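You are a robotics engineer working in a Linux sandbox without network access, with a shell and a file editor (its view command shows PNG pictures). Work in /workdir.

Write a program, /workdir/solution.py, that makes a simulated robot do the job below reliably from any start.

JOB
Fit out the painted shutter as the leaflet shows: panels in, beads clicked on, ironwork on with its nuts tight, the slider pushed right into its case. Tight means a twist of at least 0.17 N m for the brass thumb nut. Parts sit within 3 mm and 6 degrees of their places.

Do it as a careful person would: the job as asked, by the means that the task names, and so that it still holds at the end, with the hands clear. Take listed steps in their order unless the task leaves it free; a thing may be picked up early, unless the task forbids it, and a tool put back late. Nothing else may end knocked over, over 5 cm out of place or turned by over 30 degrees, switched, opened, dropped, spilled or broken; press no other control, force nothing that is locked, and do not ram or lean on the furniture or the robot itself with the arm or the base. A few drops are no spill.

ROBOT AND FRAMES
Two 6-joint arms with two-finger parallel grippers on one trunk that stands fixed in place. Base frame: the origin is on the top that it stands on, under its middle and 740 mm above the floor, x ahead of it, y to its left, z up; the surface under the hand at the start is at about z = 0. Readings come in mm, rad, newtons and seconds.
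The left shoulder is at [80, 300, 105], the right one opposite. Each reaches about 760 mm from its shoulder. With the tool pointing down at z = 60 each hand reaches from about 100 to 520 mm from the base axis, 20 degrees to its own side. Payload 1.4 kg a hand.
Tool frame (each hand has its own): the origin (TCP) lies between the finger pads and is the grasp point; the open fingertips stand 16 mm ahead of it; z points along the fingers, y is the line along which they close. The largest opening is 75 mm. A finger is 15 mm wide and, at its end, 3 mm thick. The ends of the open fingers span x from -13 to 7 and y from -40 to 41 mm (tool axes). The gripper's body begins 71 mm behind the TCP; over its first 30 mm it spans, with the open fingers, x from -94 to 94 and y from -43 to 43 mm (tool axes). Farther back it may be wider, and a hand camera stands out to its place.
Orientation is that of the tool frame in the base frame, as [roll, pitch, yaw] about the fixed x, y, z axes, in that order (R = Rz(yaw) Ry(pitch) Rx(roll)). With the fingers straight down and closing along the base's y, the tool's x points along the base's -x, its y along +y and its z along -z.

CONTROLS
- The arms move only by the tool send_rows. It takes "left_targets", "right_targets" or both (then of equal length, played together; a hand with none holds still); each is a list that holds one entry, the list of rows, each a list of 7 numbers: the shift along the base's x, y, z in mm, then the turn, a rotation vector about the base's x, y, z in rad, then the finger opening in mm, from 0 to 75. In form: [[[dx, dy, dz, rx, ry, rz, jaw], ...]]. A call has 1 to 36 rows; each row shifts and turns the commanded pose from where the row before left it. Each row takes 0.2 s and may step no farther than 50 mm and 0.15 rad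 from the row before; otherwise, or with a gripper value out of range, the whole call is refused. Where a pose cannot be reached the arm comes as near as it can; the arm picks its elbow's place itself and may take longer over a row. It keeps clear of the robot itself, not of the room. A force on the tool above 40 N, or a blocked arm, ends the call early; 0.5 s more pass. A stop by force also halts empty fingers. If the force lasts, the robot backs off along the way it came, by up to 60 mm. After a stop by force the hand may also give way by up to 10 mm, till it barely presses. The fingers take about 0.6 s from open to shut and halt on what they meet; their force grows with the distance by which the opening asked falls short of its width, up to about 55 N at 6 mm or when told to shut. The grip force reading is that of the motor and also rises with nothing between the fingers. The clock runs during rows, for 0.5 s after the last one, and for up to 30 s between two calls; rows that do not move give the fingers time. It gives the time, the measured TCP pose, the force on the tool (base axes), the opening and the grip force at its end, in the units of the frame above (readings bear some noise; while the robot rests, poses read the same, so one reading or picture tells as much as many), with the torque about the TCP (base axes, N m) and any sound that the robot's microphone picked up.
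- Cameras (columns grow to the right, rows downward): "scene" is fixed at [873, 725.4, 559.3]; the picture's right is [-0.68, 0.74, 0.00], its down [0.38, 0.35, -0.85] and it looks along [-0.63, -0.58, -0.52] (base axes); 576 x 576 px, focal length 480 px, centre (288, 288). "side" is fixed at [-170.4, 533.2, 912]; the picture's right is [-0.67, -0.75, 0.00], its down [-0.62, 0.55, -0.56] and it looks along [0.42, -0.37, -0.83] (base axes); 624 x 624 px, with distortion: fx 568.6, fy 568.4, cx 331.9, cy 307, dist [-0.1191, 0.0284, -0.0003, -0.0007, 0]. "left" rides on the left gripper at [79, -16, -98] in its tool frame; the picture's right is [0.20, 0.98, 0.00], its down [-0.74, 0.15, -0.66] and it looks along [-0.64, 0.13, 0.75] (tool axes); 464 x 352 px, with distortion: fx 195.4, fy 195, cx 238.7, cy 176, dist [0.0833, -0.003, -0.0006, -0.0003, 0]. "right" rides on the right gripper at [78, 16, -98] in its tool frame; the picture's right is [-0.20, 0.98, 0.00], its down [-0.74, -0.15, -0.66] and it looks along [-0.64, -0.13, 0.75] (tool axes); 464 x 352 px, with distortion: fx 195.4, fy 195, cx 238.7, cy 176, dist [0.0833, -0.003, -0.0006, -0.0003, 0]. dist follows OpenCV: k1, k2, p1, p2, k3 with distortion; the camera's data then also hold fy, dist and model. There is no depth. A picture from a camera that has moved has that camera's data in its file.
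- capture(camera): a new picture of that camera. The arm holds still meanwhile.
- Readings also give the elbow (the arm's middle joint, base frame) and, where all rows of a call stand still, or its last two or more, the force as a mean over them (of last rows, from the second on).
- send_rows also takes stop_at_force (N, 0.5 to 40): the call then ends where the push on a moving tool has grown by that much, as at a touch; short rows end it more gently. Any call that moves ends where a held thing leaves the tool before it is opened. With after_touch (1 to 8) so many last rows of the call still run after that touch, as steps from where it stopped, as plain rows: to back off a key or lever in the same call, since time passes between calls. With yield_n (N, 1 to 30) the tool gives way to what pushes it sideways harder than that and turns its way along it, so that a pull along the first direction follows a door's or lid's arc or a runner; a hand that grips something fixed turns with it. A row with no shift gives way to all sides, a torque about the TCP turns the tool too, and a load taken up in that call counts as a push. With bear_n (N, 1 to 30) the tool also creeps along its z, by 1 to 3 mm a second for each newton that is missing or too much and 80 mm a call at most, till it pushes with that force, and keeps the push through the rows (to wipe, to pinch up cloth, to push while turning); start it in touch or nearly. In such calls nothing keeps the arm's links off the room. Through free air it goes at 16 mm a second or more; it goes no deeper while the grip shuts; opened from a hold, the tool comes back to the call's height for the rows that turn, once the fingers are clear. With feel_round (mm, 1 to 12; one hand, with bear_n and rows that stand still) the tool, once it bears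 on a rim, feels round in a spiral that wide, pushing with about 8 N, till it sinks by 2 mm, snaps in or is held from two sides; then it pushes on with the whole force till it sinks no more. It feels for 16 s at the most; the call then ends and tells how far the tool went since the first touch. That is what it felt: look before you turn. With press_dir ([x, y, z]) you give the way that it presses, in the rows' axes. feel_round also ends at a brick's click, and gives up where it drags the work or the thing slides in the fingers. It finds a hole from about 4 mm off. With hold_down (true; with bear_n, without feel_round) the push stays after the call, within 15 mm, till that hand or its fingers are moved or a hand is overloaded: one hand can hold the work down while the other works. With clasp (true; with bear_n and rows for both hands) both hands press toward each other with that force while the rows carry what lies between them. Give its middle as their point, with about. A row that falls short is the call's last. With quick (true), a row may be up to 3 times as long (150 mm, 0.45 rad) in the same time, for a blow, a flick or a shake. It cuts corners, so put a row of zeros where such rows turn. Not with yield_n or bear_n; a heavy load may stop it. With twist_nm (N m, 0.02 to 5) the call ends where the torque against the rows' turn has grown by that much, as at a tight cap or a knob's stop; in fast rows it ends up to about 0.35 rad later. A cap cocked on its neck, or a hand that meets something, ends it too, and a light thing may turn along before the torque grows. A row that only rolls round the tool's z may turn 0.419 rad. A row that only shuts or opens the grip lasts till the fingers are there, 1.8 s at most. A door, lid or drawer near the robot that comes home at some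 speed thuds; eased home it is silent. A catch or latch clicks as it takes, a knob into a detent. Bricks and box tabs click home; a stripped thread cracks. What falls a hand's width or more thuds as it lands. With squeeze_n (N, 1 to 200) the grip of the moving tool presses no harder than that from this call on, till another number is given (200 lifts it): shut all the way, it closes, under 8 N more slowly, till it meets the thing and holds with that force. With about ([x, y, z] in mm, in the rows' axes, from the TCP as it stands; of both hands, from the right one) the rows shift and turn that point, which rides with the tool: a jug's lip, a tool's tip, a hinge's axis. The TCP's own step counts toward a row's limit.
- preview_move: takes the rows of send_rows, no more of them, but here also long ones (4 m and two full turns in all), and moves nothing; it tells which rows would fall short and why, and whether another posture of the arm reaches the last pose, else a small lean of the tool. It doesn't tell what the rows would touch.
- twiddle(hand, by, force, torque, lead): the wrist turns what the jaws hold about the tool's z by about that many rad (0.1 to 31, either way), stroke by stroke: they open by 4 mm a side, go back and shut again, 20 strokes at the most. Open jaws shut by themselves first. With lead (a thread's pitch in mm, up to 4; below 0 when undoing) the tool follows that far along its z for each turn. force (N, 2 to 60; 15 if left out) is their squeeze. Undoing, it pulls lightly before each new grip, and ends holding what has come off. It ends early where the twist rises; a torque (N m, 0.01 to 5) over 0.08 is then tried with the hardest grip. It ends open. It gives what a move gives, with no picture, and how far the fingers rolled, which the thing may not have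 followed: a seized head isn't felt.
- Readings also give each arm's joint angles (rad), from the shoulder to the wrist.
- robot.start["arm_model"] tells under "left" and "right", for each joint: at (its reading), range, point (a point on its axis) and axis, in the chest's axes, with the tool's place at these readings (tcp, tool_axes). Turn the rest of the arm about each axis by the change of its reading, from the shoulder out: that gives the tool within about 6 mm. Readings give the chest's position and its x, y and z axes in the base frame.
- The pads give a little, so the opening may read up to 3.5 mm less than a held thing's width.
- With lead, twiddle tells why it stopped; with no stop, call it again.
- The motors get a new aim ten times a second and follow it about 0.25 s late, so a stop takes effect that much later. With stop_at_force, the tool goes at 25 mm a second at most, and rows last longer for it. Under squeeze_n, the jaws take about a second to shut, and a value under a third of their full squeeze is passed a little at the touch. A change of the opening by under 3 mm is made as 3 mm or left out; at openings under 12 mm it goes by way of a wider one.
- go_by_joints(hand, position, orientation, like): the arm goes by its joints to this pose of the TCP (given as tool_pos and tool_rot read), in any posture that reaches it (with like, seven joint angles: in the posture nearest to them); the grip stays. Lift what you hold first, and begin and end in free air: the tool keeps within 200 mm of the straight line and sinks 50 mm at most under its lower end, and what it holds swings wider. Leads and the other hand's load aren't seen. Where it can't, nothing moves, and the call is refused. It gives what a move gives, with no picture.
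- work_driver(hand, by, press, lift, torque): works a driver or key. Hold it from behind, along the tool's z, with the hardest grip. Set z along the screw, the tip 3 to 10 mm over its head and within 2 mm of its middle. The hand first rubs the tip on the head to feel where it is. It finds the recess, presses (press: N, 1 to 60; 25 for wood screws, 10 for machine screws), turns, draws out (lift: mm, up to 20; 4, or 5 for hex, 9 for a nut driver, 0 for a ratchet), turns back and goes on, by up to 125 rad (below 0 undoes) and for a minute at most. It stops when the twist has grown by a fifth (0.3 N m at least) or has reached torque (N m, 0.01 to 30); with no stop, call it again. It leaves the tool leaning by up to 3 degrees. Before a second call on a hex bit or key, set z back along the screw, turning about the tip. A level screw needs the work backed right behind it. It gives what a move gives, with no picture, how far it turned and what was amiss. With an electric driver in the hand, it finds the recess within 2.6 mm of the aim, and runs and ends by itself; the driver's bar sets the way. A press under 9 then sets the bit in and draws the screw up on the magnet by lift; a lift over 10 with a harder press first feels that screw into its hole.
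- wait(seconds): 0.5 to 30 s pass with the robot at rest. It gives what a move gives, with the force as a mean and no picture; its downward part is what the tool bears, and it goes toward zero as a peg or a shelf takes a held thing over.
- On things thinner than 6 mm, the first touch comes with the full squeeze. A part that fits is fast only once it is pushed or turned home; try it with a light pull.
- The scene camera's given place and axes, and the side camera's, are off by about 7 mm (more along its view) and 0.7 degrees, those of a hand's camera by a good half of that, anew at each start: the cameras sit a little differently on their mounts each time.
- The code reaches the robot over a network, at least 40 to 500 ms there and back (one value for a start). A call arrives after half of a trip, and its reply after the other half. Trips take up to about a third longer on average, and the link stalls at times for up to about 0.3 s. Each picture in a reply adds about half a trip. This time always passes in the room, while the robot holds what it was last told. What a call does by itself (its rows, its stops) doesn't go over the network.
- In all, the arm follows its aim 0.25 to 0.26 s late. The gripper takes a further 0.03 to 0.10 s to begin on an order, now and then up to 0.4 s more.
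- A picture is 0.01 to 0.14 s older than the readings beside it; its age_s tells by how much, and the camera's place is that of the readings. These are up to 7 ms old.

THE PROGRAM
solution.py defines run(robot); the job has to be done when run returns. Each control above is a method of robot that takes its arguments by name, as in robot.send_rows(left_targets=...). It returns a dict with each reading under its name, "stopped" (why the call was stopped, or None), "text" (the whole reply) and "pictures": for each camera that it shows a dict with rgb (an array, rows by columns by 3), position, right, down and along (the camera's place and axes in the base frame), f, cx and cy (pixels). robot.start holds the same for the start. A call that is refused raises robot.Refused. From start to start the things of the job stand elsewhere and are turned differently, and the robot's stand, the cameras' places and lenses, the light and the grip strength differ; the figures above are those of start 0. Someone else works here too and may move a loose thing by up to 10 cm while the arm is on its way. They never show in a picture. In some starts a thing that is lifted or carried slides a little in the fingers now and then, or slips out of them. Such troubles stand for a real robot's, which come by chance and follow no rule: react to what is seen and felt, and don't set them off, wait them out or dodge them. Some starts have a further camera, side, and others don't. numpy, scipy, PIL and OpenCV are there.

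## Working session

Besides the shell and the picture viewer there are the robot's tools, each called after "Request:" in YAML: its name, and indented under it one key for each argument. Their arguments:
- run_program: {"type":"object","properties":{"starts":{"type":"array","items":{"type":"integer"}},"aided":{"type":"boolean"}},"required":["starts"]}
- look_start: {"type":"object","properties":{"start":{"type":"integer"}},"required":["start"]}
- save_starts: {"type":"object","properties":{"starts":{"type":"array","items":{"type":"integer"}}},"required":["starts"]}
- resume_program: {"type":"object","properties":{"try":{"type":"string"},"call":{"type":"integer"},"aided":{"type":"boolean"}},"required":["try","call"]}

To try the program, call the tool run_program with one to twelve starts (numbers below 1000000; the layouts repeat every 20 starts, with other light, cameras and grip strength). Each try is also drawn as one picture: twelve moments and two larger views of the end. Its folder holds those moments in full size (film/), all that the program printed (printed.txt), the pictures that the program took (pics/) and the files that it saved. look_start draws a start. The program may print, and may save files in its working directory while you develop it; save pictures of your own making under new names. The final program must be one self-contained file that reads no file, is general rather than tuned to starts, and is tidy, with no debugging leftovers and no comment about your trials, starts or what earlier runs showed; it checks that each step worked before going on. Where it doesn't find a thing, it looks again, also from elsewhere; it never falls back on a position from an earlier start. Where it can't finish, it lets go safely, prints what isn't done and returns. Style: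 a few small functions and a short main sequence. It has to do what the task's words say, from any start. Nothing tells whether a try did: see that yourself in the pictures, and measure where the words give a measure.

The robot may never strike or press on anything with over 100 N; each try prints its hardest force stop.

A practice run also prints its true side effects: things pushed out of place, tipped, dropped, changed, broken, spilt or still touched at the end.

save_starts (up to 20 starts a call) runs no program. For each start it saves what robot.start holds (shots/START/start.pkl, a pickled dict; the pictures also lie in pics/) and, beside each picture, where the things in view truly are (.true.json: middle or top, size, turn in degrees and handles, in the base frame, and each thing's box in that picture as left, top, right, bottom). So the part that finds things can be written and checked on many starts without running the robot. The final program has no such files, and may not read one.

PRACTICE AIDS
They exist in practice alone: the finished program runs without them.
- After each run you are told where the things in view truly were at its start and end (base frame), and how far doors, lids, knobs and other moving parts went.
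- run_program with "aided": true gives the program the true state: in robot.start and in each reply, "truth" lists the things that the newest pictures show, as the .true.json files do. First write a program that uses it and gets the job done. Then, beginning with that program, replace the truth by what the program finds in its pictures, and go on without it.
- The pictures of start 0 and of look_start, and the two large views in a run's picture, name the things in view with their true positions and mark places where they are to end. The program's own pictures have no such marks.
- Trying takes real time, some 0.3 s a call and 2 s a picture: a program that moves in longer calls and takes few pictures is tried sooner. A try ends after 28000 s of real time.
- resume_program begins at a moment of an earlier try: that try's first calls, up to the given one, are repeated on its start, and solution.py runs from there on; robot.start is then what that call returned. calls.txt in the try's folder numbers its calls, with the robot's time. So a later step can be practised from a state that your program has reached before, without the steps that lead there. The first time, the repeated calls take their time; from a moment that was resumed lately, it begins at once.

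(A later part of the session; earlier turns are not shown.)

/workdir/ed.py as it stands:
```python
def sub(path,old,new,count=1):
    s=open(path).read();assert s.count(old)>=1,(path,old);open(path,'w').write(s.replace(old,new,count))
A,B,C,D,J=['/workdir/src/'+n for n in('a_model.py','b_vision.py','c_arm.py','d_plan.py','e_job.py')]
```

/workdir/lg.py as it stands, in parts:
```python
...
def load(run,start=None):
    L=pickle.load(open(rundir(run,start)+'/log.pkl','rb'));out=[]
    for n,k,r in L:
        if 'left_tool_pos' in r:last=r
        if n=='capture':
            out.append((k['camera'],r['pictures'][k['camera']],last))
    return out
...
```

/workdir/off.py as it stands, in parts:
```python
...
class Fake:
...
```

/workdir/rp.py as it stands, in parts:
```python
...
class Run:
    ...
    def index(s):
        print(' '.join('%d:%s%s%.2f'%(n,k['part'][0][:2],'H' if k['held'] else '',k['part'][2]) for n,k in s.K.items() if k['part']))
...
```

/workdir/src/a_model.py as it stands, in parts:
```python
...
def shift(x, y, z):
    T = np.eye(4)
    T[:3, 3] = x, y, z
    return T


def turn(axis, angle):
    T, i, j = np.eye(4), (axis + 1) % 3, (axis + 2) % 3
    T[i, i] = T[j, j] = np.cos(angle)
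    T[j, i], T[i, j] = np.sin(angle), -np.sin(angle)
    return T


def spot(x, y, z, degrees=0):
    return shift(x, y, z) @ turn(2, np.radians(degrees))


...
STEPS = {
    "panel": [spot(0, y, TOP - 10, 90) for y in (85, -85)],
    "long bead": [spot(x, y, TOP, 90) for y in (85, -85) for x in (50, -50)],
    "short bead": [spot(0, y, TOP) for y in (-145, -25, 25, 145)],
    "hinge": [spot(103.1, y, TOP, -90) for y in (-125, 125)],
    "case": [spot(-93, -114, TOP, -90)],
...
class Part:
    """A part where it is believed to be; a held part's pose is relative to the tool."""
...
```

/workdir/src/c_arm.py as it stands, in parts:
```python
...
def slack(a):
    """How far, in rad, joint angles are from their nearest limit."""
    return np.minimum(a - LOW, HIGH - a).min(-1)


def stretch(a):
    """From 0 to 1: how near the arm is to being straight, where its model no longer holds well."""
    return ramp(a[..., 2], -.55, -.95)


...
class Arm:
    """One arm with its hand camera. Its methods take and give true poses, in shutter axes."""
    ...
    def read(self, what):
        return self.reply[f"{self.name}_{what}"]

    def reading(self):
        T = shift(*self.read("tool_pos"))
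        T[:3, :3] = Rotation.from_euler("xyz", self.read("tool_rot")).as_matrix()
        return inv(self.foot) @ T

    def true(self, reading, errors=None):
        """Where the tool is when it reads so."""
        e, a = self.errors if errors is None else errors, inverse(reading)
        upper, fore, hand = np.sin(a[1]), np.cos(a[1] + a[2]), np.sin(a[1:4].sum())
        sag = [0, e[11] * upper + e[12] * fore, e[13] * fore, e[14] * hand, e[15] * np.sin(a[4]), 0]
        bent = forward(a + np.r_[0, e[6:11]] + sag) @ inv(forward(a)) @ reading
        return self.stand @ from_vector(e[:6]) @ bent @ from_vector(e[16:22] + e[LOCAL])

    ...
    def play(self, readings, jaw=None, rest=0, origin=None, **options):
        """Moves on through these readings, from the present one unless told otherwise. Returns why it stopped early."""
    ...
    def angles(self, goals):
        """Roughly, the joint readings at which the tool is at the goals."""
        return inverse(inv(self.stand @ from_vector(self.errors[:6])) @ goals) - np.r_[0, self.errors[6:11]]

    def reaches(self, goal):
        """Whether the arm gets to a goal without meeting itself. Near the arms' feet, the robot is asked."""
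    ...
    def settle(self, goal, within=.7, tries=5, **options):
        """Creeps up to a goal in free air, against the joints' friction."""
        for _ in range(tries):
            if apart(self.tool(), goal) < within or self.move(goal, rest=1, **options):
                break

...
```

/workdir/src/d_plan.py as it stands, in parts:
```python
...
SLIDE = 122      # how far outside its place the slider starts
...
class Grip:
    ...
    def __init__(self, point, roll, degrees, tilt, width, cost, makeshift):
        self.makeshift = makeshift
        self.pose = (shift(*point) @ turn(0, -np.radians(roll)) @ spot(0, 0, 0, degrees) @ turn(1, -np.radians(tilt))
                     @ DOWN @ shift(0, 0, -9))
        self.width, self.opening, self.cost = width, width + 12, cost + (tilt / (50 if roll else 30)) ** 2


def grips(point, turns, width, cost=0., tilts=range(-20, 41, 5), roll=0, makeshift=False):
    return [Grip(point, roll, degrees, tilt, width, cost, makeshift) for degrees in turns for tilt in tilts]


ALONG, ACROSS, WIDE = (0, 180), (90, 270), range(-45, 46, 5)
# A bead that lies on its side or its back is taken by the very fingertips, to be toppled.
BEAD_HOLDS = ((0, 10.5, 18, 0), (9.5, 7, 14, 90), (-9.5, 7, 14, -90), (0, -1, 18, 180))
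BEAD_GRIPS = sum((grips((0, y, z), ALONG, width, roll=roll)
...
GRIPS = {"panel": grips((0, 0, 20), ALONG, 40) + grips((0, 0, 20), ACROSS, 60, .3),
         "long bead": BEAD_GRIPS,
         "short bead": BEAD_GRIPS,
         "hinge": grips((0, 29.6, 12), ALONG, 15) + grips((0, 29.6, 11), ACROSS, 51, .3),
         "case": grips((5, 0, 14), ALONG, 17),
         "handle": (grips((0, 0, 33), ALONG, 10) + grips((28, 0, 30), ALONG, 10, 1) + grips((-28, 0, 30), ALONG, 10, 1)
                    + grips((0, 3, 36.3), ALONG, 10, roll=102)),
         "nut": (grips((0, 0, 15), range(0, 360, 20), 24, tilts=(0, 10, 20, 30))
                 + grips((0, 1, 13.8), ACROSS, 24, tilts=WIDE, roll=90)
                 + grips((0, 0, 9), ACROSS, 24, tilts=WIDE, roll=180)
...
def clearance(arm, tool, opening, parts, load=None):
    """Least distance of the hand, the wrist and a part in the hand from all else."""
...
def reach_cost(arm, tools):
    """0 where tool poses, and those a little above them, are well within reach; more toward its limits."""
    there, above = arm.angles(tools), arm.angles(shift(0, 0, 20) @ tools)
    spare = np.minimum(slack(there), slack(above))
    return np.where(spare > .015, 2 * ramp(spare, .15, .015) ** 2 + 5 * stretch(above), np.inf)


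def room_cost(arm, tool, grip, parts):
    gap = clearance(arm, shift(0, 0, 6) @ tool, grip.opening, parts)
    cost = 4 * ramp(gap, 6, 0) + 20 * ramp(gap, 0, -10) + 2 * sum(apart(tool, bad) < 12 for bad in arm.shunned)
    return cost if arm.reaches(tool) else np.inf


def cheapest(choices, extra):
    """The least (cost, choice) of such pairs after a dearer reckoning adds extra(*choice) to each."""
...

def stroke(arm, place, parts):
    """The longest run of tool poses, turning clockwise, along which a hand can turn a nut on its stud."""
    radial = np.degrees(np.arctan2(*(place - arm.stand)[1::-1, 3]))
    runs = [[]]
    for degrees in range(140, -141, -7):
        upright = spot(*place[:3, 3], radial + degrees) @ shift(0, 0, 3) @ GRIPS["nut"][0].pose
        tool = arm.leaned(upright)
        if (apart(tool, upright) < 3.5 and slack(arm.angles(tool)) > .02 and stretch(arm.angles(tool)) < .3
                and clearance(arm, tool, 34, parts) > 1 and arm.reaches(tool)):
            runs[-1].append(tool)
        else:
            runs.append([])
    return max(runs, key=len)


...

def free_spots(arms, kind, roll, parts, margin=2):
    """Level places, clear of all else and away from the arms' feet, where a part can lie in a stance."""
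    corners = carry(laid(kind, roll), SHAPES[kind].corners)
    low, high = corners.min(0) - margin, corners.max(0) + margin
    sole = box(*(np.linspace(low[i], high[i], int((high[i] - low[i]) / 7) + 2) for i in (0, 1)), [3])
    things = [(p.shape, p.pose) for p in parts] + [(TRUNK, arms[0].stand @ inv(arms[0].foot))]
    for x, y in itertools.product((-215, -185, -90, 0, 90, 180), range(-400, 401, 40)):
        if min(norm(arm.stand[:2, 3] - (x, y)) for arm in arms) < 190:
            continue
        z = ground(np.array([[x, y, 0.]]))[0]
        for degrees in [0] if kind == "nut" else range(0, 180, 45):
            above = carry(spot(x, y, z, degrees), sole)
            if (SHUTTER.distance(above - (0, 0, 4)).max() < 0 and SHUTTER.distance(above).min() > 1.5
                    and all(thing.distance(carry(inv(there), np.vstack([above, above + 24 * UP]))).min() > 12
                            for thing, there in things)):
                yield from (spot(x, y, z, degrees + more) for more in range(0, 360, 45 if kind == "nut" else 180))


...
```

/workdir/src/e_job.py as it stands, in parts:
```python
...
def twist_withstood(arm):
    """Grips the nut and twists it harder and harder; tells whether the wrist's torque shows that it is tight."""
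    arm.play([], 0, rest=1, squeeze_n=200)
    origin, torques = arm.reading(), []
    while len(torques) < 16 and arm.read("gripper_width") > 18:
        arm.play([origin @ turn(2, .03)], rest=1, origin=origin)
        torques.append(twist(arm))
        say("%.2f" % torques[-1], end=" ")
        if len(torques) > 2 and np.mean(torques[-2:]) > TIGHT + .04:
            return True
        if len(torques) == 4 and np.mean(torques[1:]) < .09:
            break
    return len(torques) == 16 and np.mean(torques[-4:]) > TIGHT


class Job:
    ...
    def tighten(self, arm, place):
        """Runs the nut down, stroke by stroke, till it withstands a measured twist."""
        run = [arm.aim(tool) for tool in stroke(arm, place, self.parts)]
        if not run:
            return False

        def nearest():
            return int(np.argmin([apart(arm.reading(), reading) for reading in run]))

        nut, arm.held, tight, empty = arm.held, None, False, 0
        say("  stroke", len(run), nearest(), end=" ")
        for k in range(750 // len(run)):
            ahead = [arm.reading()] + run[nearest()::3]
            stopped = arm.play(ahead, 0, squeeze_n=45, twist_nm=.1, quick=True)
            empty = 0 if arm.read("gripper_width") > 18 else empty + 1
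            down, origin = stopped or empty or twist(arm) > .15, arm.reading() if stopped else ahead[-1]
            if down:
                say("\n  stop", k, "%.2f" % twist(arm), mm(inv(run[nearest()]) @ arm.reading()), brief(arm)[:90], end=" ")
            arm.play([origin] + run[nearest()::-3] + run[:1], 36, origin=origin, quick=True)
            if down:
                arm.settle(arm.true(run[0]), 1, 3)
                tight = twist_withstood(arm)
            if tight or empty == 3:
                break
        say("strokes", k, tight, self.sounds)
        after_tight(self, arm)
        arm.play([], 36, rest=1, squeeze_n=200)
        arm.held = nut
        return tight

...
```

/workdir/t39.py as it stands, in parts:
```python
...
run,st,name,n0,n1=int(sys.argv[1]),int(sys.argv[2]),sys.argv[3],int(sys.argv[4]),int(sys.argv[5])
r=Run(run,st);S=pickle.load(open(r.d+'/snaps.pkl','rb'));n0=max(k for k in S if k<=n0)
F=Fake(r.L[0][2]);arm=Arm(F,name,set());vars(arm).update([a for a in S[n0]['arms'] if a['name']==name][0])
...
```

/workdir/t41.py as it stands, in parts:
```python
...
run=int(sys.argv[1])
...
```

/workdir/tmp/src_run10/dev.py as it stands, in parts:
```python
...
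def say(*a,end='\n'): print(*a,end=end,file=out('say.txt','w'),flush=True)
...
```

```bash
cd /workdir; cat dr.sh sy.sh; cat t42.py; cat exp/e10.py; ls runs runs/012*
```

```text
#!/bin/sh
# dr.sh RUN START: compact story
grep -v -E "track|^    |confirm|hover|pressed|in\?|  at grip .*width|slipped out|^  stop|stroke" /workdir/runs/$(printf %03d $1)_start$2/say.txt | sed -E 's/([0-9])\.[0-9]([ )])/\1\2/g; s/-0\b/0/g; s/  */ /g; s/ F\[.*//; s/(locate [0-9.]+ [0-9]+ [a-z ]+[0-9]) [0-9. ]*/\1 /; s/ result ([0-9]+ [0-9.]+).*/ ok \1/; s/ set down ([0-9]+).*/ down/' | cut -c1-${W:-120}
#!/bin/sh
# sy.sh RUN START [pattern to drop]
grep -v -E "track|search .* \[\]|^  File|^    |Traceback|${3:-zzzz}" /workdir/runs/$(printf %03d $1)_start$2/say.txt | sed -e 's/-0\.0\b/0/g; s/\b0\.0\b/0/g; s/  */ /g' | cut -c1-${W:-190}
from off import *
def runlen(arm,place,parts,tilt):
    radial = np.degrees(np.arctan2(*(place - arm.stand)[1::-1, 3]));runs=[[]];g=Grip((0,0,15),0,0,tilt,24,0,False)
    for degrees in range(140,-141,-7):
        tool=spot(*place[:3,3],radial+degrees)@shift(0,0,3)@g.pose;a=arm.angles(tool);c=clearance(arm,tool,34,parts)
        if slack(a)>.04 and stretch(a)<.35 and c>1:runs[-1].append(c)
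        else:runs.append([])
    r=max(runs,key=len);return '%2d(%.0f)'%(len(r),min(r,default=0))
st=pickle.load(open('shots/0/start.pkl','rb'));R=Fake(st)
parts=[Part(k,p) for k in STEPS if k not in('nut','slider') for p in STEPS[k]]
for f in sorted({tuple(np.round(frame_truth(i))) for i in range(20)}):
    print(f,[i for i in range(20) if tuple(np.round(frame_truth(i)))==f])
    for place in STEPS['nut']:
        s=''
        for n in('left','right'):
            arm=Arm(R,n,set());arm.stand=shift(-f[0],-f[1],0)@arm.foot;r=norm((place-arm.stand)[:2,3])
            if r<520:s+=' | %s r%3.0f '%(n[0],r)+' '.join(runlen(arm,place,parts,t) for t in(0,10,15,20))
        print('  ',place[:2,3],s)
def wall_test(job,R):
    kind='short bead'
    for k,(roll,x) in enumerate(((0,20),(90,20),(0,-10),(-90,20))):
        try:
            part=job.next_part(kind,spot(0,200,0));target=spot(x,232,9,0)@laid(kind,roll*.7)
            cost,move=transfer(job.arms,kind,part.pose,[target,spot(x,232,9,180)@laid(kind,roll*.7)],job.others(part))
            arm,grip,pose=move;say(kind,'to wall',cost,mm(pose));job.pick(arm,part,grip);job.set_down(arm,pose)
            push=spot(x,266,9+16+3,0)@DOWN
            job.travel(arm,shift(0,0,45)@push,0);job.look(arm);arm.settle(push);arm.move(shift(0,-50,0)@push,stop_at_force=8);arm.move(push);job.rise(arm,40)
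            part.pose=spot(x,210,9,0);part.sure=False
            job.fit(kind,STEPS[kind][3-k])
        except (Trouble,TypeError) as t:say('FAILED',t);job.free_hand()
def main(R):
    job=begin(R)
    if which(R)==4: wall_test(job,R)
    else: whole(job,R,False)
runs:
002_start4
003_start4
004_start0
004_start11
004_start5
005_start1
005_start2
005_start3
006_start4
007_start0
007_start1
007_start10
007_start11
007_start15
007_start17
007_start19
007_start2
007_start3
007_start5
007_start7
007_start8
008_start0
008_start1
008_start10
008_start11
008_start15
008_start16
008_start17
008_start18
008_start19
008_start2
008_start3
008_start5
009_start2
009_start3
010_start0
010_start1
010_start10
010_start11
010_start15
010_start16
010_start17
010_start18
010_start19
010_start2
010_start3
010_start5
011_start12
011_start13
011_start6
011_start9
012_start14
012_start37
012_start38
012_start4

runs/012_start14:
calls.txt
film
film.png
log.stream
looks.pkl
pics
printed.txt
say.txt
snaps.pkl
solution.py

runs/012_start37:
calls.txt
film
film.png
log.stream
looks.pkl
pics
printed.txt
say.txt
snaps.pkl
solution.py

runs/012_start38:
calls.txt
film
film.png
log.stream
looks.pkl
pics
printed.txt
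say.txt
snaps.pkl
solution.py

runs/012_start4:
calls.txt
film
film.png
log.stream
looks.pkl
pics
printed.txt
say.txt
snaps.pkl
solution.py
```

```bash
cd /workdir && for s in 38 37; do echo == $s; grep -n "^nut" runs/012_start$s/say.txt | head -3 | cut -c1-100; done; sed -n '/^nut/,$p' runs/012_start38/say.txt | grep -v track | cut -c1-210 | head -90
```

```text
== 38
165:nut 485 right tilt 0 cost 3.4 (-63.5 -356.2 9.0 0.0 -0.0 -0.5) -> (-90.0 -240.0 9.0 0.0 0.0 0.0)
171:nut 503 left tilt 0 cost 0.4 (-90.2 -240.1 9.0 0.0 0.0 -0.0) -> (88.3 125.0 39.7 0.0 0.0 80.0)
191:nut 618 right tilt 0 cost 6.8 (87.8 -417.8 9.0 0.0 0.0 0.2) -> (-90.0 -240.0 9.0 0.0 0.0 0.0)
== 37
177:nut 557 right tilt 45 cost 4.3 (130.3 -406.1 9.0 0.0 -0.0 -0.5) -> (90.0 40.0 36.7 0.0 0.0 45.0)
183:nut 578 right tilt 0 cost 0.4 (89.7 38.2 36.7 0.0 0.0 44.8) -> (88.3 125.0 39.7 0.0 0.0 60.0)
201:nut 689 right tilt 20 cost 3.7 (58.3 -424.7 9.0 0.0 0.0 0.2) -> (90.0 -240.0 9.0 0.0 0.0 0.0)
nut 485 right tilt 0 cost 3.4 (-63.5 -356.2 9.0 0.0 -0.0 -0.5) -> (-90.0 -240.0 9.0 0.0 0.0 0.0)
  confirm 488 0.85 (0.1 -0.2 -0.0 0.0 -0.0 -0.5) 0.00
  confirm 490 0.80 (-0.2 0.1 -0.1 0.0 0.0 0.1) 0.00
  at grip (-0.0 -0.7 0.5 -0.1 -0.0 0.2) width 22.7 (0.1 -0.4 0.6 0.0 0.1 0.1)
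  set down 499 (-0.2 -0.1 -0.5 0.0 0.1 -0.0) F[0.2 0.9 2.7] w22.7 row 1: FORCE
nut 503 left tilt 0 cost 0.4 (-90.2 -240.1 9.0 0.0 0.0 -0.0) -> (88.3 125.0 39.7 0.0 0.0 80.0)
  confirm 506 0.84 (0.3 -0.0 0.1 0.0 -0.0 -0.9) 0.00
  confirm 508 0.85 (-0.2 0.4 -0.0 0.0 -0.0 0.3) 0.00
  at grip (0.7 0.1 -0.6 0.2 -0.0 0.2) width 22.3 (0.1 -0.7 -2.0 0.2 -0.0 0.2)
  at grip (-0.3 -0.4 -0.1 0.2 -0.1 -0.1) width 22.1 (-0.1 -0.4 -0.3 0.2 -0.1 -0.1)
  hover 531 (-0.4 0.3 12.3 0.1 0.1 0.1)
  in? 534 (-0.4 1.1 5.2 -0.3 0.0 -0.2) F[ 0.6  0.9 13. ] w22.1 
  stroke 35 1 
  stop 2 -0.03 (-0.5 -1.7 0.7 0.9 -0.3 -1.2) F[-1.8  0.7 -0.2] w22.9 row 13: the torque grew by the amount asked -0.00 0.04 0.01 0.02 
  stop 3 -0.01 (0.1 1.0 0.3 -0.2 -0.2 0.6) F[0.  0.6 2.2] w22.1 row 4: the torque grew by the amount asked 0.02 0.03 -0.00 0.00 
  stop 6 -0.01 (-1.4 -1.2 0.6 0.9 -0.7 -1.7) F[-0.9  1.2  0.5] w22.7 row 13: the torque grew by the amount asked 0.02 0.01 0.02 0.00 
  stop 7 0.00 (-0.6 0.6 0.9 -0.3 -0.2 0.2) F[ 0.6 -0.9  0.1] w22.9 row 3: the torque grew by the amount asked 0.02 0.02 0.02 0.06 
  stop 11 -0.02 (-0.2 0.8 -0.1 0.0 -0.2 1.6) F[ 1.5 -1.2  1.6] w22.3 row 3: the torque grew by the amount asked -0.01 -0.01 0.01 0.07 
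  stop 12 0.01 (0.3 0.6 0.4 -0.3 0.1 -0.0) F[-0.9  0.2  1. ] w22.3 row 3: the torque grew by the amount asked 0.01 -0.02 0.04 -0.00 
  stop 13 -0.08 (-0.4 -0.1 0.7 0.0 0.2 2.0) F[ 0.9 -1.   1.7] w22.3 row 6: the torque grew by the amount asked 0.01 0.02 0.08 0.08 
  stop 14 -0.31 (0.3 0.7 -0.4 -0.2 -0.1 -1.8) F[2.8 1.3 2.4] w22.1 row 4: the torque grew by the amount asked 0.24 0.25 0.36 strokes 14 True {''}
  result 618 0.79 1.00 (0.5 0.1 0.1 0.0 -0.0 -0.0)
nut 618 right tilt 0 cost 6.8 (87.8 -417.8 9.0 0.0 0.0 0.2) -> (-90.0 -240.0 9.0 0.0 0.0 0.0)
  confirm 621 0.85 (-0.2 0.1 -0.1 0.0 0.0 0.8) 0.00
  confirm 623 0.80 (0.3 0.3 -0.1 0.0 -0.0 -1.4) 0.00
  at grip (0.3 -0.1 0.2 0.1 -0.1 0.2) width 22.9 (-0.1 -0.2 0.5 0.1 0.0 0.1)
  set down 635 (0.6 1.0 -1.0 0.3 -0.2 -0.2) F[1.5 0.1 8.1] w22.9 
nut 639 left tilt 0 cost 3.9 (-89.4 -239.0 9.0 0.0 0.0 -0.2) -> (88.3 -125.0 39.7 0.0 0.0 40.0)
  confirm 642 0.85 (0.3 0.2 0.0 0.0 -0.0 1.1) 0.00
  confirm 644 0.85 (0.0 0.1 -0.0 0.0 -0.0 -1.2) 0.00
  at grip (-0.3 0.9 -0.5 0.2 0.1 -0.2) width 22.3 (-0.2 1.0 -0.2 0.3 0.1 0.1)
  hover 659 (0.6 -0.1 12.3 -0.0 -0.0 -0.0)
  in? 662 (-1.9 0.7 5.3 -0.4 0.6 -0.2) F[1.5 0.4 9.5] w22.3 
  stroke 6 3 
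  stop 2 0.01 (0.6 -1.9 -2.7 0.6 0.1 -0.6) F[-2.3  1.1  0.2] w0.0  
  stop 3 -0.01 (0.6 -2.1 -1.8 0.8 -0.0 -0.5) F[-2.4  1.3 -0.8] w0.0  
  stop 4 0.01 (0.7 -3.2 -2.1 0.8 0.1 -0.4) F[-0.6  1.5  0. ] w0.0  strokes 4 False {''}
  TROUBLE 683 it does not sit fast in its place F[ 0.4 -0.4 -0.9] w75.1 
  locate 0.71 696 nut 3 0.71 0.42 0.37 0.10 (74.7 -132.9 52.7 86.2 34.1 21.1)
nut 696 left tilt 20 cost 6.1 (74.7 -132.9 52.7 86.2 34.1 21.1) -> (-99.8 -240.0 20.7 69.3 69.3 69.3)
  confirm 699 0.75 (0.2 -0.9 0.6 -3.1 -0.9 1.0) 0.00
  confirm 701 0.64 (-0.0 -0.2 0.2 -1.1 0.1 -0.1) 0.00
  at grip (-0.1 0.2 0.6 0.1 -0.1 -0.1) width 22.3 (0.6 0.3 1.5 0.0 -0.0 -0.3)
  at grip (-0.2 -0.1 0.7 0.1 -0.1 -0.3) width 22.3 (-0.7 0.1 0.4 0.1 -0.2 -0.3)
  set down 715 (-0.7 1.4 0.1 -0.0 0.2 -0.3) F[-1.2  0.4 -0.1] w22.3 
  locate 0.75 726 nut 3 0.75 0.50 0.75 (-99.5 -241.4 20.3 68.4 69.6 70.3)
nut 726 right tilt 24 cost 6.9 (-99.5 -241.4 20.3 68.4 69.6 70.3) -> (-92.4 -240.0 10.7 11.0 11.0 89.5)
  confirm 728 0.73 (0.4 -0.0 0.5 -0.0 -1.6 -0.0) 0.00
  confirm 730 0.71 (0.0 -0.1 -0.1 -0.0 -0.0 0.0) 0.00
  at grip (-0.8 0.7 0.3 -0.4 -0.2 0.1) width 22.3 (-1.1 1.5 -0.1 -0.4 -0.3 0.3)
  TROUBLE 738 it slipped out of the fingers F[ 0.5  0.8 -0.6] w0.0 row 2: the held thing left the tool
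  locate 0.81 745 nut 3 0.81 0.42 0.33 0.00 (-215.9 -315.1 11.3 48.8 -93.9 -94.3)
nut 745 right tilt 0 cost 6.8 (30.9 -418.0 9.0 0.0 0.0 0.1) -> (-90.0 -240.0 9.0 0.0 0.0 0.0)
  confirm 747 0.86 (0.5 0.4 0.0 0.0 -0.0 0.1) 0.00
  confirm 749 0.81 (0.3 -0.4 -0.1 0.0 0.0 -0.1) 0.00
  at grip (-0.3 0.0 0.9 -0.1 -0.1 0.1) width 22.9 (-0.3 -0.1 0.8 -0.1 -0.1 0.1)
  set down 758 (-0.8 0.3 -0.6 -0.1 -0.0 -0.0) F[0.4 0.7 4.9] w22.9 
nut 762 left tilt 0 cost 3.9 (-90.8 -239.7 9.0 0.0 0.0 -0.0) -> (88.3 -125.0 39.7 0.0 0.0 40.0)
  confirm 765 0.85 (0.7 0.4 0.0 0.0 0.0 -1.2) 0.00
  confirm 767 0.85 (-0.1 0.1 0.0 0.0 -0.0 -0.9) 0.00
  at grip (-0.3 0.5 0.3 -0.3 0.1 0.0) width 22.3 (-0.3 -0.1 -0.1 -0.1 0.0 0.0)
  hover 784 (0.1 0.0 12.2 -0.0 -0.1 -0.1)
  in? 787 (-1.8 0.9 5.3 -0.2 0.7 -0.0) F[ 0.   1.1 10.3] w22.3 
  stroke 6 3 
  stop 0 0.01 (1.7 1.0 -3.9 -0.1 1.3 -0.6) F[ 0.5 -0.7  3.7] w22.3 row 2: the torque grew by the amount asked -0.02 0.04 0.06 0.05 
  stop 6 -0.02 (-1.3 2.3 0.2 -0.3 0.2 -0.1) F[-1.5  0.  -0.2] w22.9 row 1: the torque grew by the amount asked 0.04 0.01 0.03 -0.02 
  stop 7 -0.03 (-0.3 1.5 -0.0 -0.3 -0.0 1.2) F[ 2.7 -1.1  4.1] w22.7 row 3: the torque grew by the amount asked 0.02 -0.01 0.04 0.04 
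  stop 8 0.01 (-3.7 -0.6 1.0 -0.2 -0.4 0.1) F[-0.5 -0.6 -0.1] w22.7 row 3: the torque grew by the amount asked 0.02 0.04 0.01 0.04 
  stop 13 -0.05 (-0.2 2.2 0.2 -0.4 0.0 0.9) F[ 0.9 -1.2  2.6] w22.9 row 3: the torque grew by the amount asked 0.03 0.06 0.02 0.03 
  stop 14 -0.04 (-0.9 1.3 -0.1 -0.2 -0.3 2.5) F[ 1.  -1.4  4. ] w22.9 row 3: the torque grew by the amount asked 0.00 0.03 0.04 0.06 
  stop 21 -0.03 (-1.0 2.2 0.4 -0.6 0.2 -0.2) F[ 0.5 -0.3  0.2] w22.7 row 2: the torque grew by the amount asked 0.03 -0.00 -0.00 0.01 
  stop 22 -0.04 (-0.0 1.3 -1.1 -0.1 -0.1 1.0) F[ 1.3 -2.1  2.7] w22.3 row 3: the torque grew by the amount asked 0.04 0.02 -0.01 0.01 
  stop 23 -0.06 (-0.5 1.3 -0.1 -0.1 -0.3 -1.7) F[ 0.8 -1.7  3.3] w22.7 row 3: the torque grew by the amount asked 0.02 0.04 0.03 0.01 
  stop 24 -0.02 (-0.3 1.2 -2.1 -0.5 0.2 2.0) F[ 1.2 -0.4  3.5] w22.1 row 3: the torque grew by the amount asked -0.01 0.03 -0.02 0.04 
  stop 27 -0.02 (-0.6 2.4 -0.2 -0.3 0.1 0.0) F[-1.8 -0.4  0.2] w22.3 row 2: the torque grew by the amount asked 0.04 0.06 0.05 0.07 
  stop 28 0.00 (-1.4 0.2 0.4 -0.0 -0.4 -1.4) F[ 2.1 -0.3  3.3] w22.1 row 3: the torque grew by the amount asked -0.01 0.03 0.05 0.01 
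  stop 29 -0.05 (-0.5 1.4 0.7 -0.3 0.1 -3.4) F[ 1.1 -0.7  3.9] w22.3 row 3: the torque grew by the amount asked 0.03 -0.00 0.02 -0.01 
  stop 34 -0.04 (0.7 2.1 1.0 -0.4 0.0 0.7) F[ 1.5 -1.6  2.8] w22.3 row 3: the torque grew by the amount asked -0.00 0.03 0.02 0.04 
  stop 35 -0.06 (-2.0 0.3 0.2 -0.2 -0.3 2.7) F[ 2.1 -1.5  5.1] w22.7 row 3: the torque grew by the amount asked 0.03 0.01 -0.02 0.01 
  stop 38 -0.03 (-0.0 2.0 0.3 -0.4 -0.1 1.2) F[1.3 0.1 2.7] w22.9 row 3: the torque grew by the amount asked -0.01 0.05 0.04 0.05 
  stop 39 -0.04 (-0.2 1.1 -1.5 -0.4 0.1 0.7) F[ 1.8 -1.4  3.7] w22.7 row 3: the torque grew by the amount asked 0.09 -0.03 0.04 -0.00 
  stop 40 -0.03 (-0.4 1.6 -2.1 -0.0 -0.1 -1.3) F[ 1.4 -1.5  3.6] w22.1 row 3: the torque grew by the amount asked 0.04 -0.02 0.05 0.03 
  stop 41 -0.04 (-2.9 0.5 1.9 -0.3 -0.5 2.4) F[ 2.8 -1.7  4.4] w22.7 row 3: the torque grew by the amount asked 0.01 -0.03 -0.04 -0.01 
  stop 47 0.00 (-0.8 1.9 -1.0 -0.7 -0.0 0.0) F[ 0.1 -0.3  0.3] w22.7 row 2: the torque grew by the amount asked 0.05 0.02 0.02 0.03 
  stop 51 -0.01 (-0.1 2.5 -0.1 -0.2 -0.1 -0.0) F[ 0.5 -0.7  0.6] w22.3 row 2: the torque grew by the amount asked 0.03 0.05 0.02 0.04 
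  stop 52 -0.04 (-0.1 1.4 -1.5 -0.2 0.0 3.1) F[ 2.3 -1.6  4.6] w22.1 row 3: the torque grew by the amount asked 0.01 0.02 0.04 0.01 
  stop 53 -0.03 (-1.0 1.7 -0.6 -0.3 -0.2 2.3) F[ 1.1 -1.3  3.1] w22.7 row 3: the torque grew by the amount asked 0.03 0.02 0.01 0.06 
  stop 57 0.02 (-1.2 2.4 1.3 -0.6 -0.3 -0.1) F[-0.3  0.3 -0.3] w22.3 row 2: the torque grew by the amount asked 0.07 0.01 0.01 -0.00 
  stop 60 -0.01 (-0.2 2.3 -0.1 -0.3 -0.0 0.1) F[ 1.1 -1.9  2.3] w22.9 row 3: the torque grew by the amount asked 0.01 -0.01 0.02 0.04 
  stop 64 0.02 (0.1 2.6 -0.6 -0.4 -0.0 -0.2) F[ 0.3 -0.9  1.3] w22.7 row 2: the torque grew by the amount asked 0.11 0.06 0.06 0.04 
```

```bash
cd /workdir && python t42.py; cat off.py; cat jt.py cl.py
```

```text
(np.float64(277.0), np.float64(115.0)) [15]
   [ 88.3 125. ]  | l r311 35(8) 33(8) 33(8) 31(8)
   [  88.3 -125. ]  | l r435 11(8) 33(8) 33(8) 31(8) | r r421 35(8) 33(8) 33(8) 31(8)
   [-93. 175.]  | l r124 11(8) 11(9) 10(10) 10(2)
   [-93.  15.]  | l r210 35(4) 33(3) 33(3) 31(3) | r r448  8(4) 33(4) 31(3) 29(3)
   [-93. -45.]  | l r261 35(10) 33(11) 33(10) 31(10) | r r390 35(10) 33(11) 33(10) 31(10)
(np.float64(277.0), np.float64(165.0)) [11]
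   [ 88.3 125. ]  | l r305 35(8) 33(8) 33(8) 31(8)
   [  88.3 -125. ]  | l r401 35(8) 33(8) 33(8) 31(8) | r r457  6(10) 33(8) 29(8) 27(8)
   [-93. 175.]  | l r130 13(5) 12(3) 11(4) 10(4)
   [-93.  15.]  | l r173 37(4) 33(4) 14(3) 12(3) | r r496  0(0)  0(0)  0(0) 13(7)
   [-93. -45.]  | l r219 35(10) 33(11) 33(10) 31(10) | r r438 10(13) 33(11) 33(10) 29(10)
(np.float64(327.0), np.float64(-235.0)) [5, 17]
   [ 88.3 125. ]  | r r403 35(8) 33(8) 33(8) 31(8)
   [  88.3 -125. ]  | r r360 35(8) 33(8) 33(8) 31(8)
   [-93. 175.]  | l r400 35(4) 33(3) 33(3) 31(3) | r r296 35(4) 33(3) 33(3) 31(3)
   [-93.  15.]  | r r192 37(4) 33(4) 33(3) 31(3)
   [-93. -45.]  | r r175 37(10) 33(9) 33(2) 13(3)
(np.float64(327.0), np.float64(-35.0)) [4, 10, 12, 13]
   [ 88.3 125. ]  | l r413 35(8) 33(8) 33(8) 31(8)
   [  88.3 -125. ]  | r r382 35(8) 33(8) 33(8) 31(8)
   [-93. 175.]  | l r236 35(4) 33(4) 33(3) 31(3) | r r473  3(4)  0(0) 19(3) 23(3)
   [-93.  15.]  | l r364 35(4) 33(3) 33(3) 31(3) | r r330 35(4) 33(3) 33(3) 31(3)
   [-93. -45.]  | l r418 35(10) 33(11) 33(10) 31(10) | r r280 35(10) 33(11) 33(10) 31(9)
(np.float64(327.0), np.float64(15.0)) [1, 7, 16]
   [ 88.3 125. ]  | l r390 35(8) 33(8) 33(8) 31(8)
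   [  88.3 -125. ]  | r r403 35(8) 33(8) 33(8) 31(8)
   [-93. 175.]  | l r206 35(4) 33(4) 33(3) 31(3) | r r520  0(0)  0(0)  0(0)  0(0)
   [-93.  15.]  | l r321 35(4) 33(3) 33(3) 31(3) | r r373 35(4) 33(4) 33(3) 31(3)
   [-93. -45.]  | l r373 35(10) 33(11) 33(10) 31(10) | r r321 35(10) 33(11) 33(10) 31(9)
(np.float64(327.0), np.float64(65.0)) [0, 2, 6, 9, 14, 19]
   [ 88.3 125. ]  | l r372 35(8) 33(8) 33(8) 31(8)
   [  88.3 -125. ]  | l r506  0(0)  0(0)  0(0)  7(8) | r r429 13(9) 33(8) 33(8) 31(8)
   [-93. 175.]  | l r184 37(4) 33(4) 33(3) 31(3)
   [-93.  15.]  | l r280 35(4) 33(4) 33(3) 31(3) | r r418 35(4) 33(3) 33(3) 31(3)
   [-93. -45.]  | l r330 35(10) 33(11) 33(10) 31(10) | r r364 35(10) 33(11) 33(10) 31(10)
(np.float64(327.0), np.float64(115.0)) [3, 8, 18]
   [ 88.3 125. ]  | l r360 35(8) 33(8) 33(8) 31(8)
   [  88.3 -125. ]  | l r472  3(8)  0(0) 21(8) 23(8) | r r459  6(10) 33(8) 29(8) 27(8)
   [-93. 175.]  | l r174 37(4) 33(3) 17(1) 13(2)
   [-93.  15.]  | l r243 35(4) 33(4) 33(3) 31(3) | r r464  5(4) 31(4) 25(3) 25(3)
   [-93. -45.]  | l r288 35(10) 33(11) 33(10) 31(10) | r r409 35(10) 33(11) 33(10) 31(10)
import sys,pickle,time,types
sys.path.insert(0,'/workdir')
import lg,lay
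src=''.join(open(f'/workdir/src/{n}.py').read() for n in ('a_model','b_vision','c_arm','d_plan','e_job'))
exec(compile(src,'src','exec'))
np.set_printoptions(precision=1,suppress=True,linewidth=170)
def say(*a,end='\n'):print(*a,end=end)
class Fake:
    def __init__(s,start): s.start=start
    def capture(s,camera): return {'pictures':{camera:s.pic}}
def survey(run,start):
    L=pickle.load(open(lg.rundir(run,start)+'/log.pkl','rb'));R=Fake(L[0][2])
    arms={n:Arm(R,n,set()) for n in('left','right')};views={'left':[],'right':[],'scene':[]}
    for n,k,r in L:
        if 'left_tool_pos' in r:last=r
        if n=='capture':
            c=k['camera'];R.pic=r['pictures'][c]
            if c in arms: arms[c].reply=last;views[c].append(arms[c].capture())
            else: views[c].append(View(R.pic))
    return R,arms,views
def frame_truth(i):
    lb=[t['centre'] for t in lay.truth(i%20) if t['name'].startswith('long')]
    return min(c[0] for c in lb)+25,lb[0][1]+305
def overlay(view,parts=(),s=2,held=None,mount=None,shutter=True):
    im=cv2.resize((255*(view.rgb/255)**.75).astype(np.uint8),None,fx=s,fy=s,interpolation=cv2.INTER_CUBIC)
    back=inv(view.pose);scene=[(SHUTTER,back)]+[(p.shape,back@p.pose) for p in parts]
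    if held is not None: scene.append((held.shape,inv(mount)@held.pose))
    for k,(sh,po) in enumerate(scene):
        if k==0 and not shutter: continue
        pts=outline(view,sh,po,scene,False)[0]
        for u in (view.pixels(pts)+.5)*s-.5:
            cv2.circle(im,(int(round(u[0])),int(round(u[1]))),0 if s<3 else 1,(0,255,0) if k==0 else (255,0,255),-1)
    return im
def mm(T): return '('+' '.join('%.1f'%v for v in to_vector(T)*(1,1,1,57.3,57.3,57.3))+')'
"""jt.py RUN START FROM TO: calls with joints"""
import lg,numpy as np,sys,re
np.set_printoptions(precision=1,suppress=True,linewidth=200)
L=lg.log(int(sys.argv[1]),int(sys.argv[2]))
for n in range(int(sys.argv[3]),int(sys.argv[4])+1):
    c,k,r=L[n]
    if c=='capture':print(n,'cap');continue
    a='left' if 'left_targets' in k else 'right'
    rows=np.array(k[a+'_targets'][0])
    t=' / '.join(l for l in r.get('text','').split('\n') if 'reach' in l or 'stopped' in l)
    t=re.sub(r'; the commanded pose.*|\((left|right) hand\)|(left|right) hand out of reach, approached as far as the arm can: |\(1 is at the shoulder\)','',t)
    s=' '.join(map(str,(n,a[0],len(rows),rows.sum(0)[:6]*(1,1,1,57.3,57.3,57.3),{x[:4]:b for x,b in k.items() if 'targets' not in x and x!='press_dir'} or '',np.array(r[a+'_tool_pos']),np.delete(r[a+'_joint angles'],2).tolist(),'F',np.array(r[a+'_force']),r[a+'_gripper_width'],t[:110])))
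    print(re.sub(' +',' ',s).replace(',',''))
"""cl.py RUN START FROM TO: calls in brief"""
import sys,pickle,re,numpy as np,lg
np.set_printoptions(precision=1,suppress=True,linewidth=200)
L=lg.log(int(sys.argv[1]),int(sys.argv[2]))
for i in range(int(sys.argv[3]),int(sys.argv[4])+1):
    n,k,r=L[i]
    if n=='capture':
        t=[(x['name'][-8:],x.get('centre')) for x in r.get('truth',[]) if len(sys.argv)>5 and sys.argv[5] in x['name']]
        print(i,'cap',k['camera'],t);continue
    a='left' if 'left_targets' in k or k.get('hand')=='left' else 'right'
    rows=k.get(a+'_targets',[[]])[0];o={x:v for x,v in k.items() if 'targets' not in x and x!='press_dir'}
    print(i,a[0],len(rows),'d',np.sum(rows,0)[:3] if rows else '','jaw',rows[-1][6] if rows else '',o or '','t%.0f'%r['time_s'],np.array(r[a+'_tool_pos']),'F',np.array(r[a+'_force']),'M',r[a+'_moment'][2],'w',r[a+'_gripper_width'],'g',r[a+'_grip_force'],(r['stopped'] or '')[:50],r.get('heard',''))
```

```bash
cd /workdir && cp -r src tmp/src_run12 && python - <<'E'
from ed import *
sub(D,'''        self.makeshift = makeshift
''','''        self.tilt, self.makeshift = tilt, makeshift
''')
sub(D,'''ALONG, ACROSS, WIDE = (0, 180), (90, 270), range(-45, 46, 5)
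''','''ALONG, ACROSS, WIDE = (0, 180), (90, 270), range(-45, 46, 5)
TURNING = (10, 20)    # tilts that bring the wrist about over a nut, so that the arm hardly swings to turn it
''')
sub(D,'''(grips((0, 0, 15), range(0, 360, 20), 24, tilts=(0, 10, 20, 30))
''','''(grips((0, 0, 15), range(0, 360, 20), 24, tilts=TURNING)
                 + grips((0, 0, 15), range(0, 360, 20), 24, tilts=(0, 30), makeshift=True)
''')
s=open(D).read()
a=s.index('def stroke(');b=s.index('def free_spots')
s=s[:a]+'''def stroke(arm, place, tilt, parts):
    """The longest run of tool poses, turning clockwise, along which a hand so tilted can turn a nut on its stud."""
    facing, runs = spot(*place[:3, 3], np.degrees(np.arctan2(*(place - arm.stand)[1::-1, 3]))), [[]]
    for grip in grips((0, 0, 18), range(140, -141, -7), 24, tilts=[tilt]):
        tool = facing @ grip.pose
        if (slack(arm.angles(tool)) > .04 and stretch(arm.angles(tool)) < .35
                and clearance(arm, tool, 34, parts) > 1 and arm.reaches(tool)):
            runs[-1].append(tool)
        else:
            runs.append([])
    return max(runs, key=len)


def stroke_cost(run, tools):
    """The cost of putting a nut on with these tool poses: the more of the run is left from there, the less."""
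    alike = np.einsum("aij,bij->ab", tools[:, :3, :3], np.reshape(run, (-1, 4, 4))[:, :3, :3]) > 2.994
    return np.where(alike, 40 / np.arange(len(run), 0, -1), np.inf).min(1, initial=np.inf)


def transfer(arms, kind, source, places, parts, final=False):
    """The cheapest way (cost, (arm, grip, pose)) for one hand to bring a part from a pose to one of some places."""
    ways = [g for g in GRIPS[kind] if source[2] @ g.pose[:, 2] < -.65 and abs(source[2] @ g.pose[:, 1]) < .5
            and places[0][2] @ g.pose[:, 2] < (-.7 if final else -.2) and not (final and g.makeshift)]
    poses, choices = np.array([g.pose for g in ways]), []
    for arm in arms if ways else []:
        take = reach_cost(arm, source @ poses) + [g.cost for g in ways]
        if take.min() == np.inf:
            continue
        runs = [stroke(arm, places[0], tilt, parts) for tilt in TURNING if final and kind == "nut"]
        for pose in places:
            cost = take + reach_cost(arm, pose @ poses)
            if final and kind == "slider":
                cost += reach_cost(arm, pose @ shift(SLIDE, 0, 0) @ poses)
            if runs:
                cost += np.min([stroke_cost(run, pose @ poses) for run in runs], 0)
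            choices += [(c, (arm, g, pose)) for c, g in zip(cost, ways) if c < np.inf]
    return cheapest(choices, lambda arm, g, pose: sum(room_cost(arm, p @ g.pose, g, parts) for p in (source, pose)))


'''+s[b:]
open(D,'w').write(s)
E
cat > t43.py <<'E'
from off import *
import glob
parts=[Part(k,p) for k in STEPS if k not in('nut','slider') for p in STEPS[k]]
Arm.reaches=lambda s,g:True
st=pickle.load(open('shots/0/start.pkl','rb'));R=Fake(st)
for d in sorted(glob.glob('runs/01[012]_start*')):
    S=pickle.load(open(d+'/snaps.pkl','rb'))
    if not S: continue
    sn=S[max(S)];s=''
    arms=[]
    for v in sn['arms']:
        arm=Arm(R,v['name'],set());vars(arm).update(v);arms.append(arm)
    for place in STEPS['nut']:
        s+=' |'
        for arm in arms:
            r=norm((place-arm.stand)[:2,3])
            n=[len(stroke(arm,place,t,parts)) for t in TURNING] if r<530 else [0,0]
            if max(n):s+=' %s%3.0f %d/%d'%(arm.name[0],r,*n)
    print(d[5:].replace('_start',' '),s)
E
python t43.py
```

```text
010 0  | l362 33/32 | l494 0/6 r429 33/31 | l174 33/13 | l268 34/32 r424 33/31 | l317 34/32 r370 33/31
010 1  | l387 33/31 | r398 33/32 | l204 34/32 | l322 34/32 r369 33/31 | l374 34/32 r317 33/31
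010 10  | l424 33/32 | r379 33/32 | l243 34/32 r485 0/23 | l361 33/32 r339 33/31 | l413 33/31 r288 33/31
010 11  | l301 34/32 | l382 33/32 r472 33/31 | l135 13/12 | l153 14/12 r518 0/15 | l196 34/31 r460 33/32
010 15  | l307 33/31 | l434 33/29 r415 33/29 | l120 11/9 | l211 34/31 r442 30/26 | l263 34/31 r385 34/32
010 16  | l381 33/31 | r400 34/32 | l197 34/31 | l312 33/31 r375 34/32 | l365 33/31 r323 34/32
010 17  | r389 33/31 | r353 33/32 | l406 33/31 r282 34/32 | r178 33/13 | r164 15/12
010 18  | l354 33/31 | l467 33/28 r453 0/25 | l167 17/12 | l239 33/31 r460 0/24 | l285 33/31 r405 33/31
010 19  | l372 34/32 | l502 0/11 r434 33/31 | l184 34/31 | l276 33/31 r425 33/31 | l325 34/32 r371 33/32
010 2  | l372 33/31 | l511 0/9 r419 33/32 | l184 34/31 | l287 33/31 r406 33/32 | l337 33/31 r353 33/32
010 3  | l359 33/32 | l458 0/20 r475 33/28 | l176 33/14 | l229 33/31 r486 0/25 | l272 33/31 r431 33/31
010 5  | r394 33/32 | r343 33/31 | l384 33/32 r296 34/32 | r182 34/31 | r161 14/11
011 12  | l425 33/31 | r395 33/32 | l248 33/31 r478 0/21 | l372 33/31 r336 33/32 | l425 33/31 r289 33/31
011 13  | l422 33/31 | r383 33/32 | l247 33/31 r466 0/21 | l375 33/31 r324 33/31 | l429 33/31 r276 33/31
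011 6  | l370 33/31 | l507 0/9 r423 33/31 | l182 33/31 | l282 33/31 r412 33/31 | l332 33/31 r358 33/31
011 9  | l350 33/32 | l488 0/6 r413 33/30 | l162 15/11 | l264 33/31 r413 34/30 | l315 33/31 r358 34/32
012 14  | l371 33/31 | l500 0/7 r436 33/29 | l183 33/31 | l274 33/31 r428 33/31 | l322 33/32 r374 33/31
012 37  | r400 33/31 | r360 33/31 | l404 33/32 r292 33/31 | r189 33/31 | r174 33/13
012 38  | l366 33/31 | l478 33/28 r460 0/25 | l180 34/14 | l250 34/31 r462 0/23 | l295 34/32 r407 34/31
```

```bash
cd /workdir && python - <<'E'
from ed import *
sub(J,'''        arm.play([origin @ turn(2, .03)], rest=1, origin=origin)
''','''        arm.play([origin @ inv(arm.grasp.pose) @ turn(2, -.03) @ arm.grasp.pose], rest=1, origin=origin)
''')
sub(J,'stroke(arm, place, self.parts)]','stroke(arm, place, arm.grasp.tilt, self.parts)]')
sub(J,'twist_nm=.1, quick','twist_nm=.2 if k else .5, quick')
sub(J,'''            if down:
                arm.settle(arm.true(run[0]), 1, 3)
''','''            say("[%.0f]" % norm((arm.reading() - run[0])[:3, 3]), end="")
            if norm((arm.reading() - run[0])[:2, 3]) > 6:    # a finger has caught behind the nut
                say("CAUGHT", end="")
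                arm.play([shift(0, 0, 25) @ run[0]] * 4 + run[:1], origin=run[0])
            if down:
                arm.settle(arm.true(run[0]), 1, 3)
''')
E
cat exp/e6.py | head -60; cat t41.py
```

```text
def twiddled(job,arm,place):
    nut,arm.held=arm.held,None
    for _ in range(5):
        r=arm.call("twiddle",hand=arm.name,by=31,force=20,torque=.25,lead=1)
        say("  twiddled",mm(inv(place)@arm.tool()@nut.pose),brief(arm))
        if r['stopped']:break
    arm.held=nut
def side_bead(job,R,st):
    arm=job.arms[0];part=min(job.loose('short bead'),key=lambda p:p.pose[0,3]);say('side bead',mm(part.pose),part.score)
    def around():
        c=carry(part.pose,part.shape.middle)
        for d in (0,90,180,270):
            for back in (0,35):
                g=spot(c[0],c[1],c[2]+60,heading(part.pose)+d)@DOWN@shift(back,0,0)
                if slack(arm.angles(g))>.03 and clearance(arm,g,75,job.parts)>10:
                    job.travel(arm,g,75);v=job.look(arm,part,lying_doubt(part));f=examine(v,part.kind,part.pose,[])
                    say(' view',R.n,d,back,'%.2f %.2f'%(part.score,f.score),mm(f.pose))
                    if f.score>part.score+.05:part.pose=f.pose
    around()
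    if (part.pose[0,2]>0)==(st==2):part.pose=part.pose@rolled(part.kind,180)
    for k in range(3 if st==19 else 1):
        cost,(arm,grip,pose)=plan(job.arms,part,STEPS['short bead'][3],job.parts);say('topple',R.n,cost,arm.name,grip.tilt,grip.width,mm(pose))
        keep=part.pose.copy();c=Job.confirm;Job.confirm=lambda s,a,p:s.look(a,p,lying_doubt(p))
        job.pick(arm,part,grip);Job.confirm=c
        job.set_down(arm,pose);say(' now',mm(part.pose))
        if st==19 and k==0:
            part.pose=part.pose@rolled(part.kind,180);around()
        elif st==19 and k==1:
            if part.pose[:3,2]@pose[:3,2]<0:part.pose=part.pose@rolled(part.kind,180)
            around()
    around()
    job.fit('short bead',STEPS['short bead'][3])
def main(R):
    st=which(R);job=Job(R);job.survey()
    say('start',st,'missing',[k for k in STEPS if job.missing(k)],' '.join('%s%.2f'%(p.kind[:3],p.score) for p in job.parts))
    if st in(2,19):return side_bead(job,R,st)
    if st==7:Job.tighten=twiddled
    todo={0:'c0 n4 sl0',3:'hi0 n1',11:'ha0 n2',1:'hi1 ha0 n3',7:'c0 n4 sl0',5:'sh3 sh2 sh1 sh0',10:'p0 p1 l0 l1',17:'p0 p1 sh0 sh1',8:'l0 l1 l2 l3',15:'c0 n4 sl0'}[st]
    for t in todo.split():
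        kind=[k for k in STEPS if k.startswith(t[:-1])][0];SNAPS[R.n]=snap(job)
        job.fit(kind,STEPS[kind][int(t[-1])])
"""turn-back end errors per nut"""
import lg,numpy as np,sys,glob
run=int(sys.argv[1])
for d in sorted(glob.glob(f'runs/{run:03d}_start*')):
    st=int(d.split('start')[1]);L=lg.log(run,st);groups=[];last=-99
    for i,(c,k,r) in enumerate(L):
        if c=='capture':last=-99
        if c=='send_rows' and k.get('quick') and 'squeeze_n' not in k:
            a='left' if 'left_targets' in k else 'right'
            if last<0:groups.append([])
            last=i;groups[-1].append((i,r[a+'_tool_pos'],a))
    s=[]
    for g in groups:
        P=np.array([x[1] for x in g]);m=np.median(P,0);e=np.linalg.norm((P-m)[:,:2],axis=1)
        s.append('%s r%.0f n%d %.1f/%.1f%s'%(g[0][2][0],np.hypot(m[0]-60,m[1]-(300 if g[0][2]=='left' else -300)),len(g),np.median(e),e.max(),'@%d'%g[e.argmax()][0] if e.max()>5 else ''))
    print(st,' | '.join(s))
```

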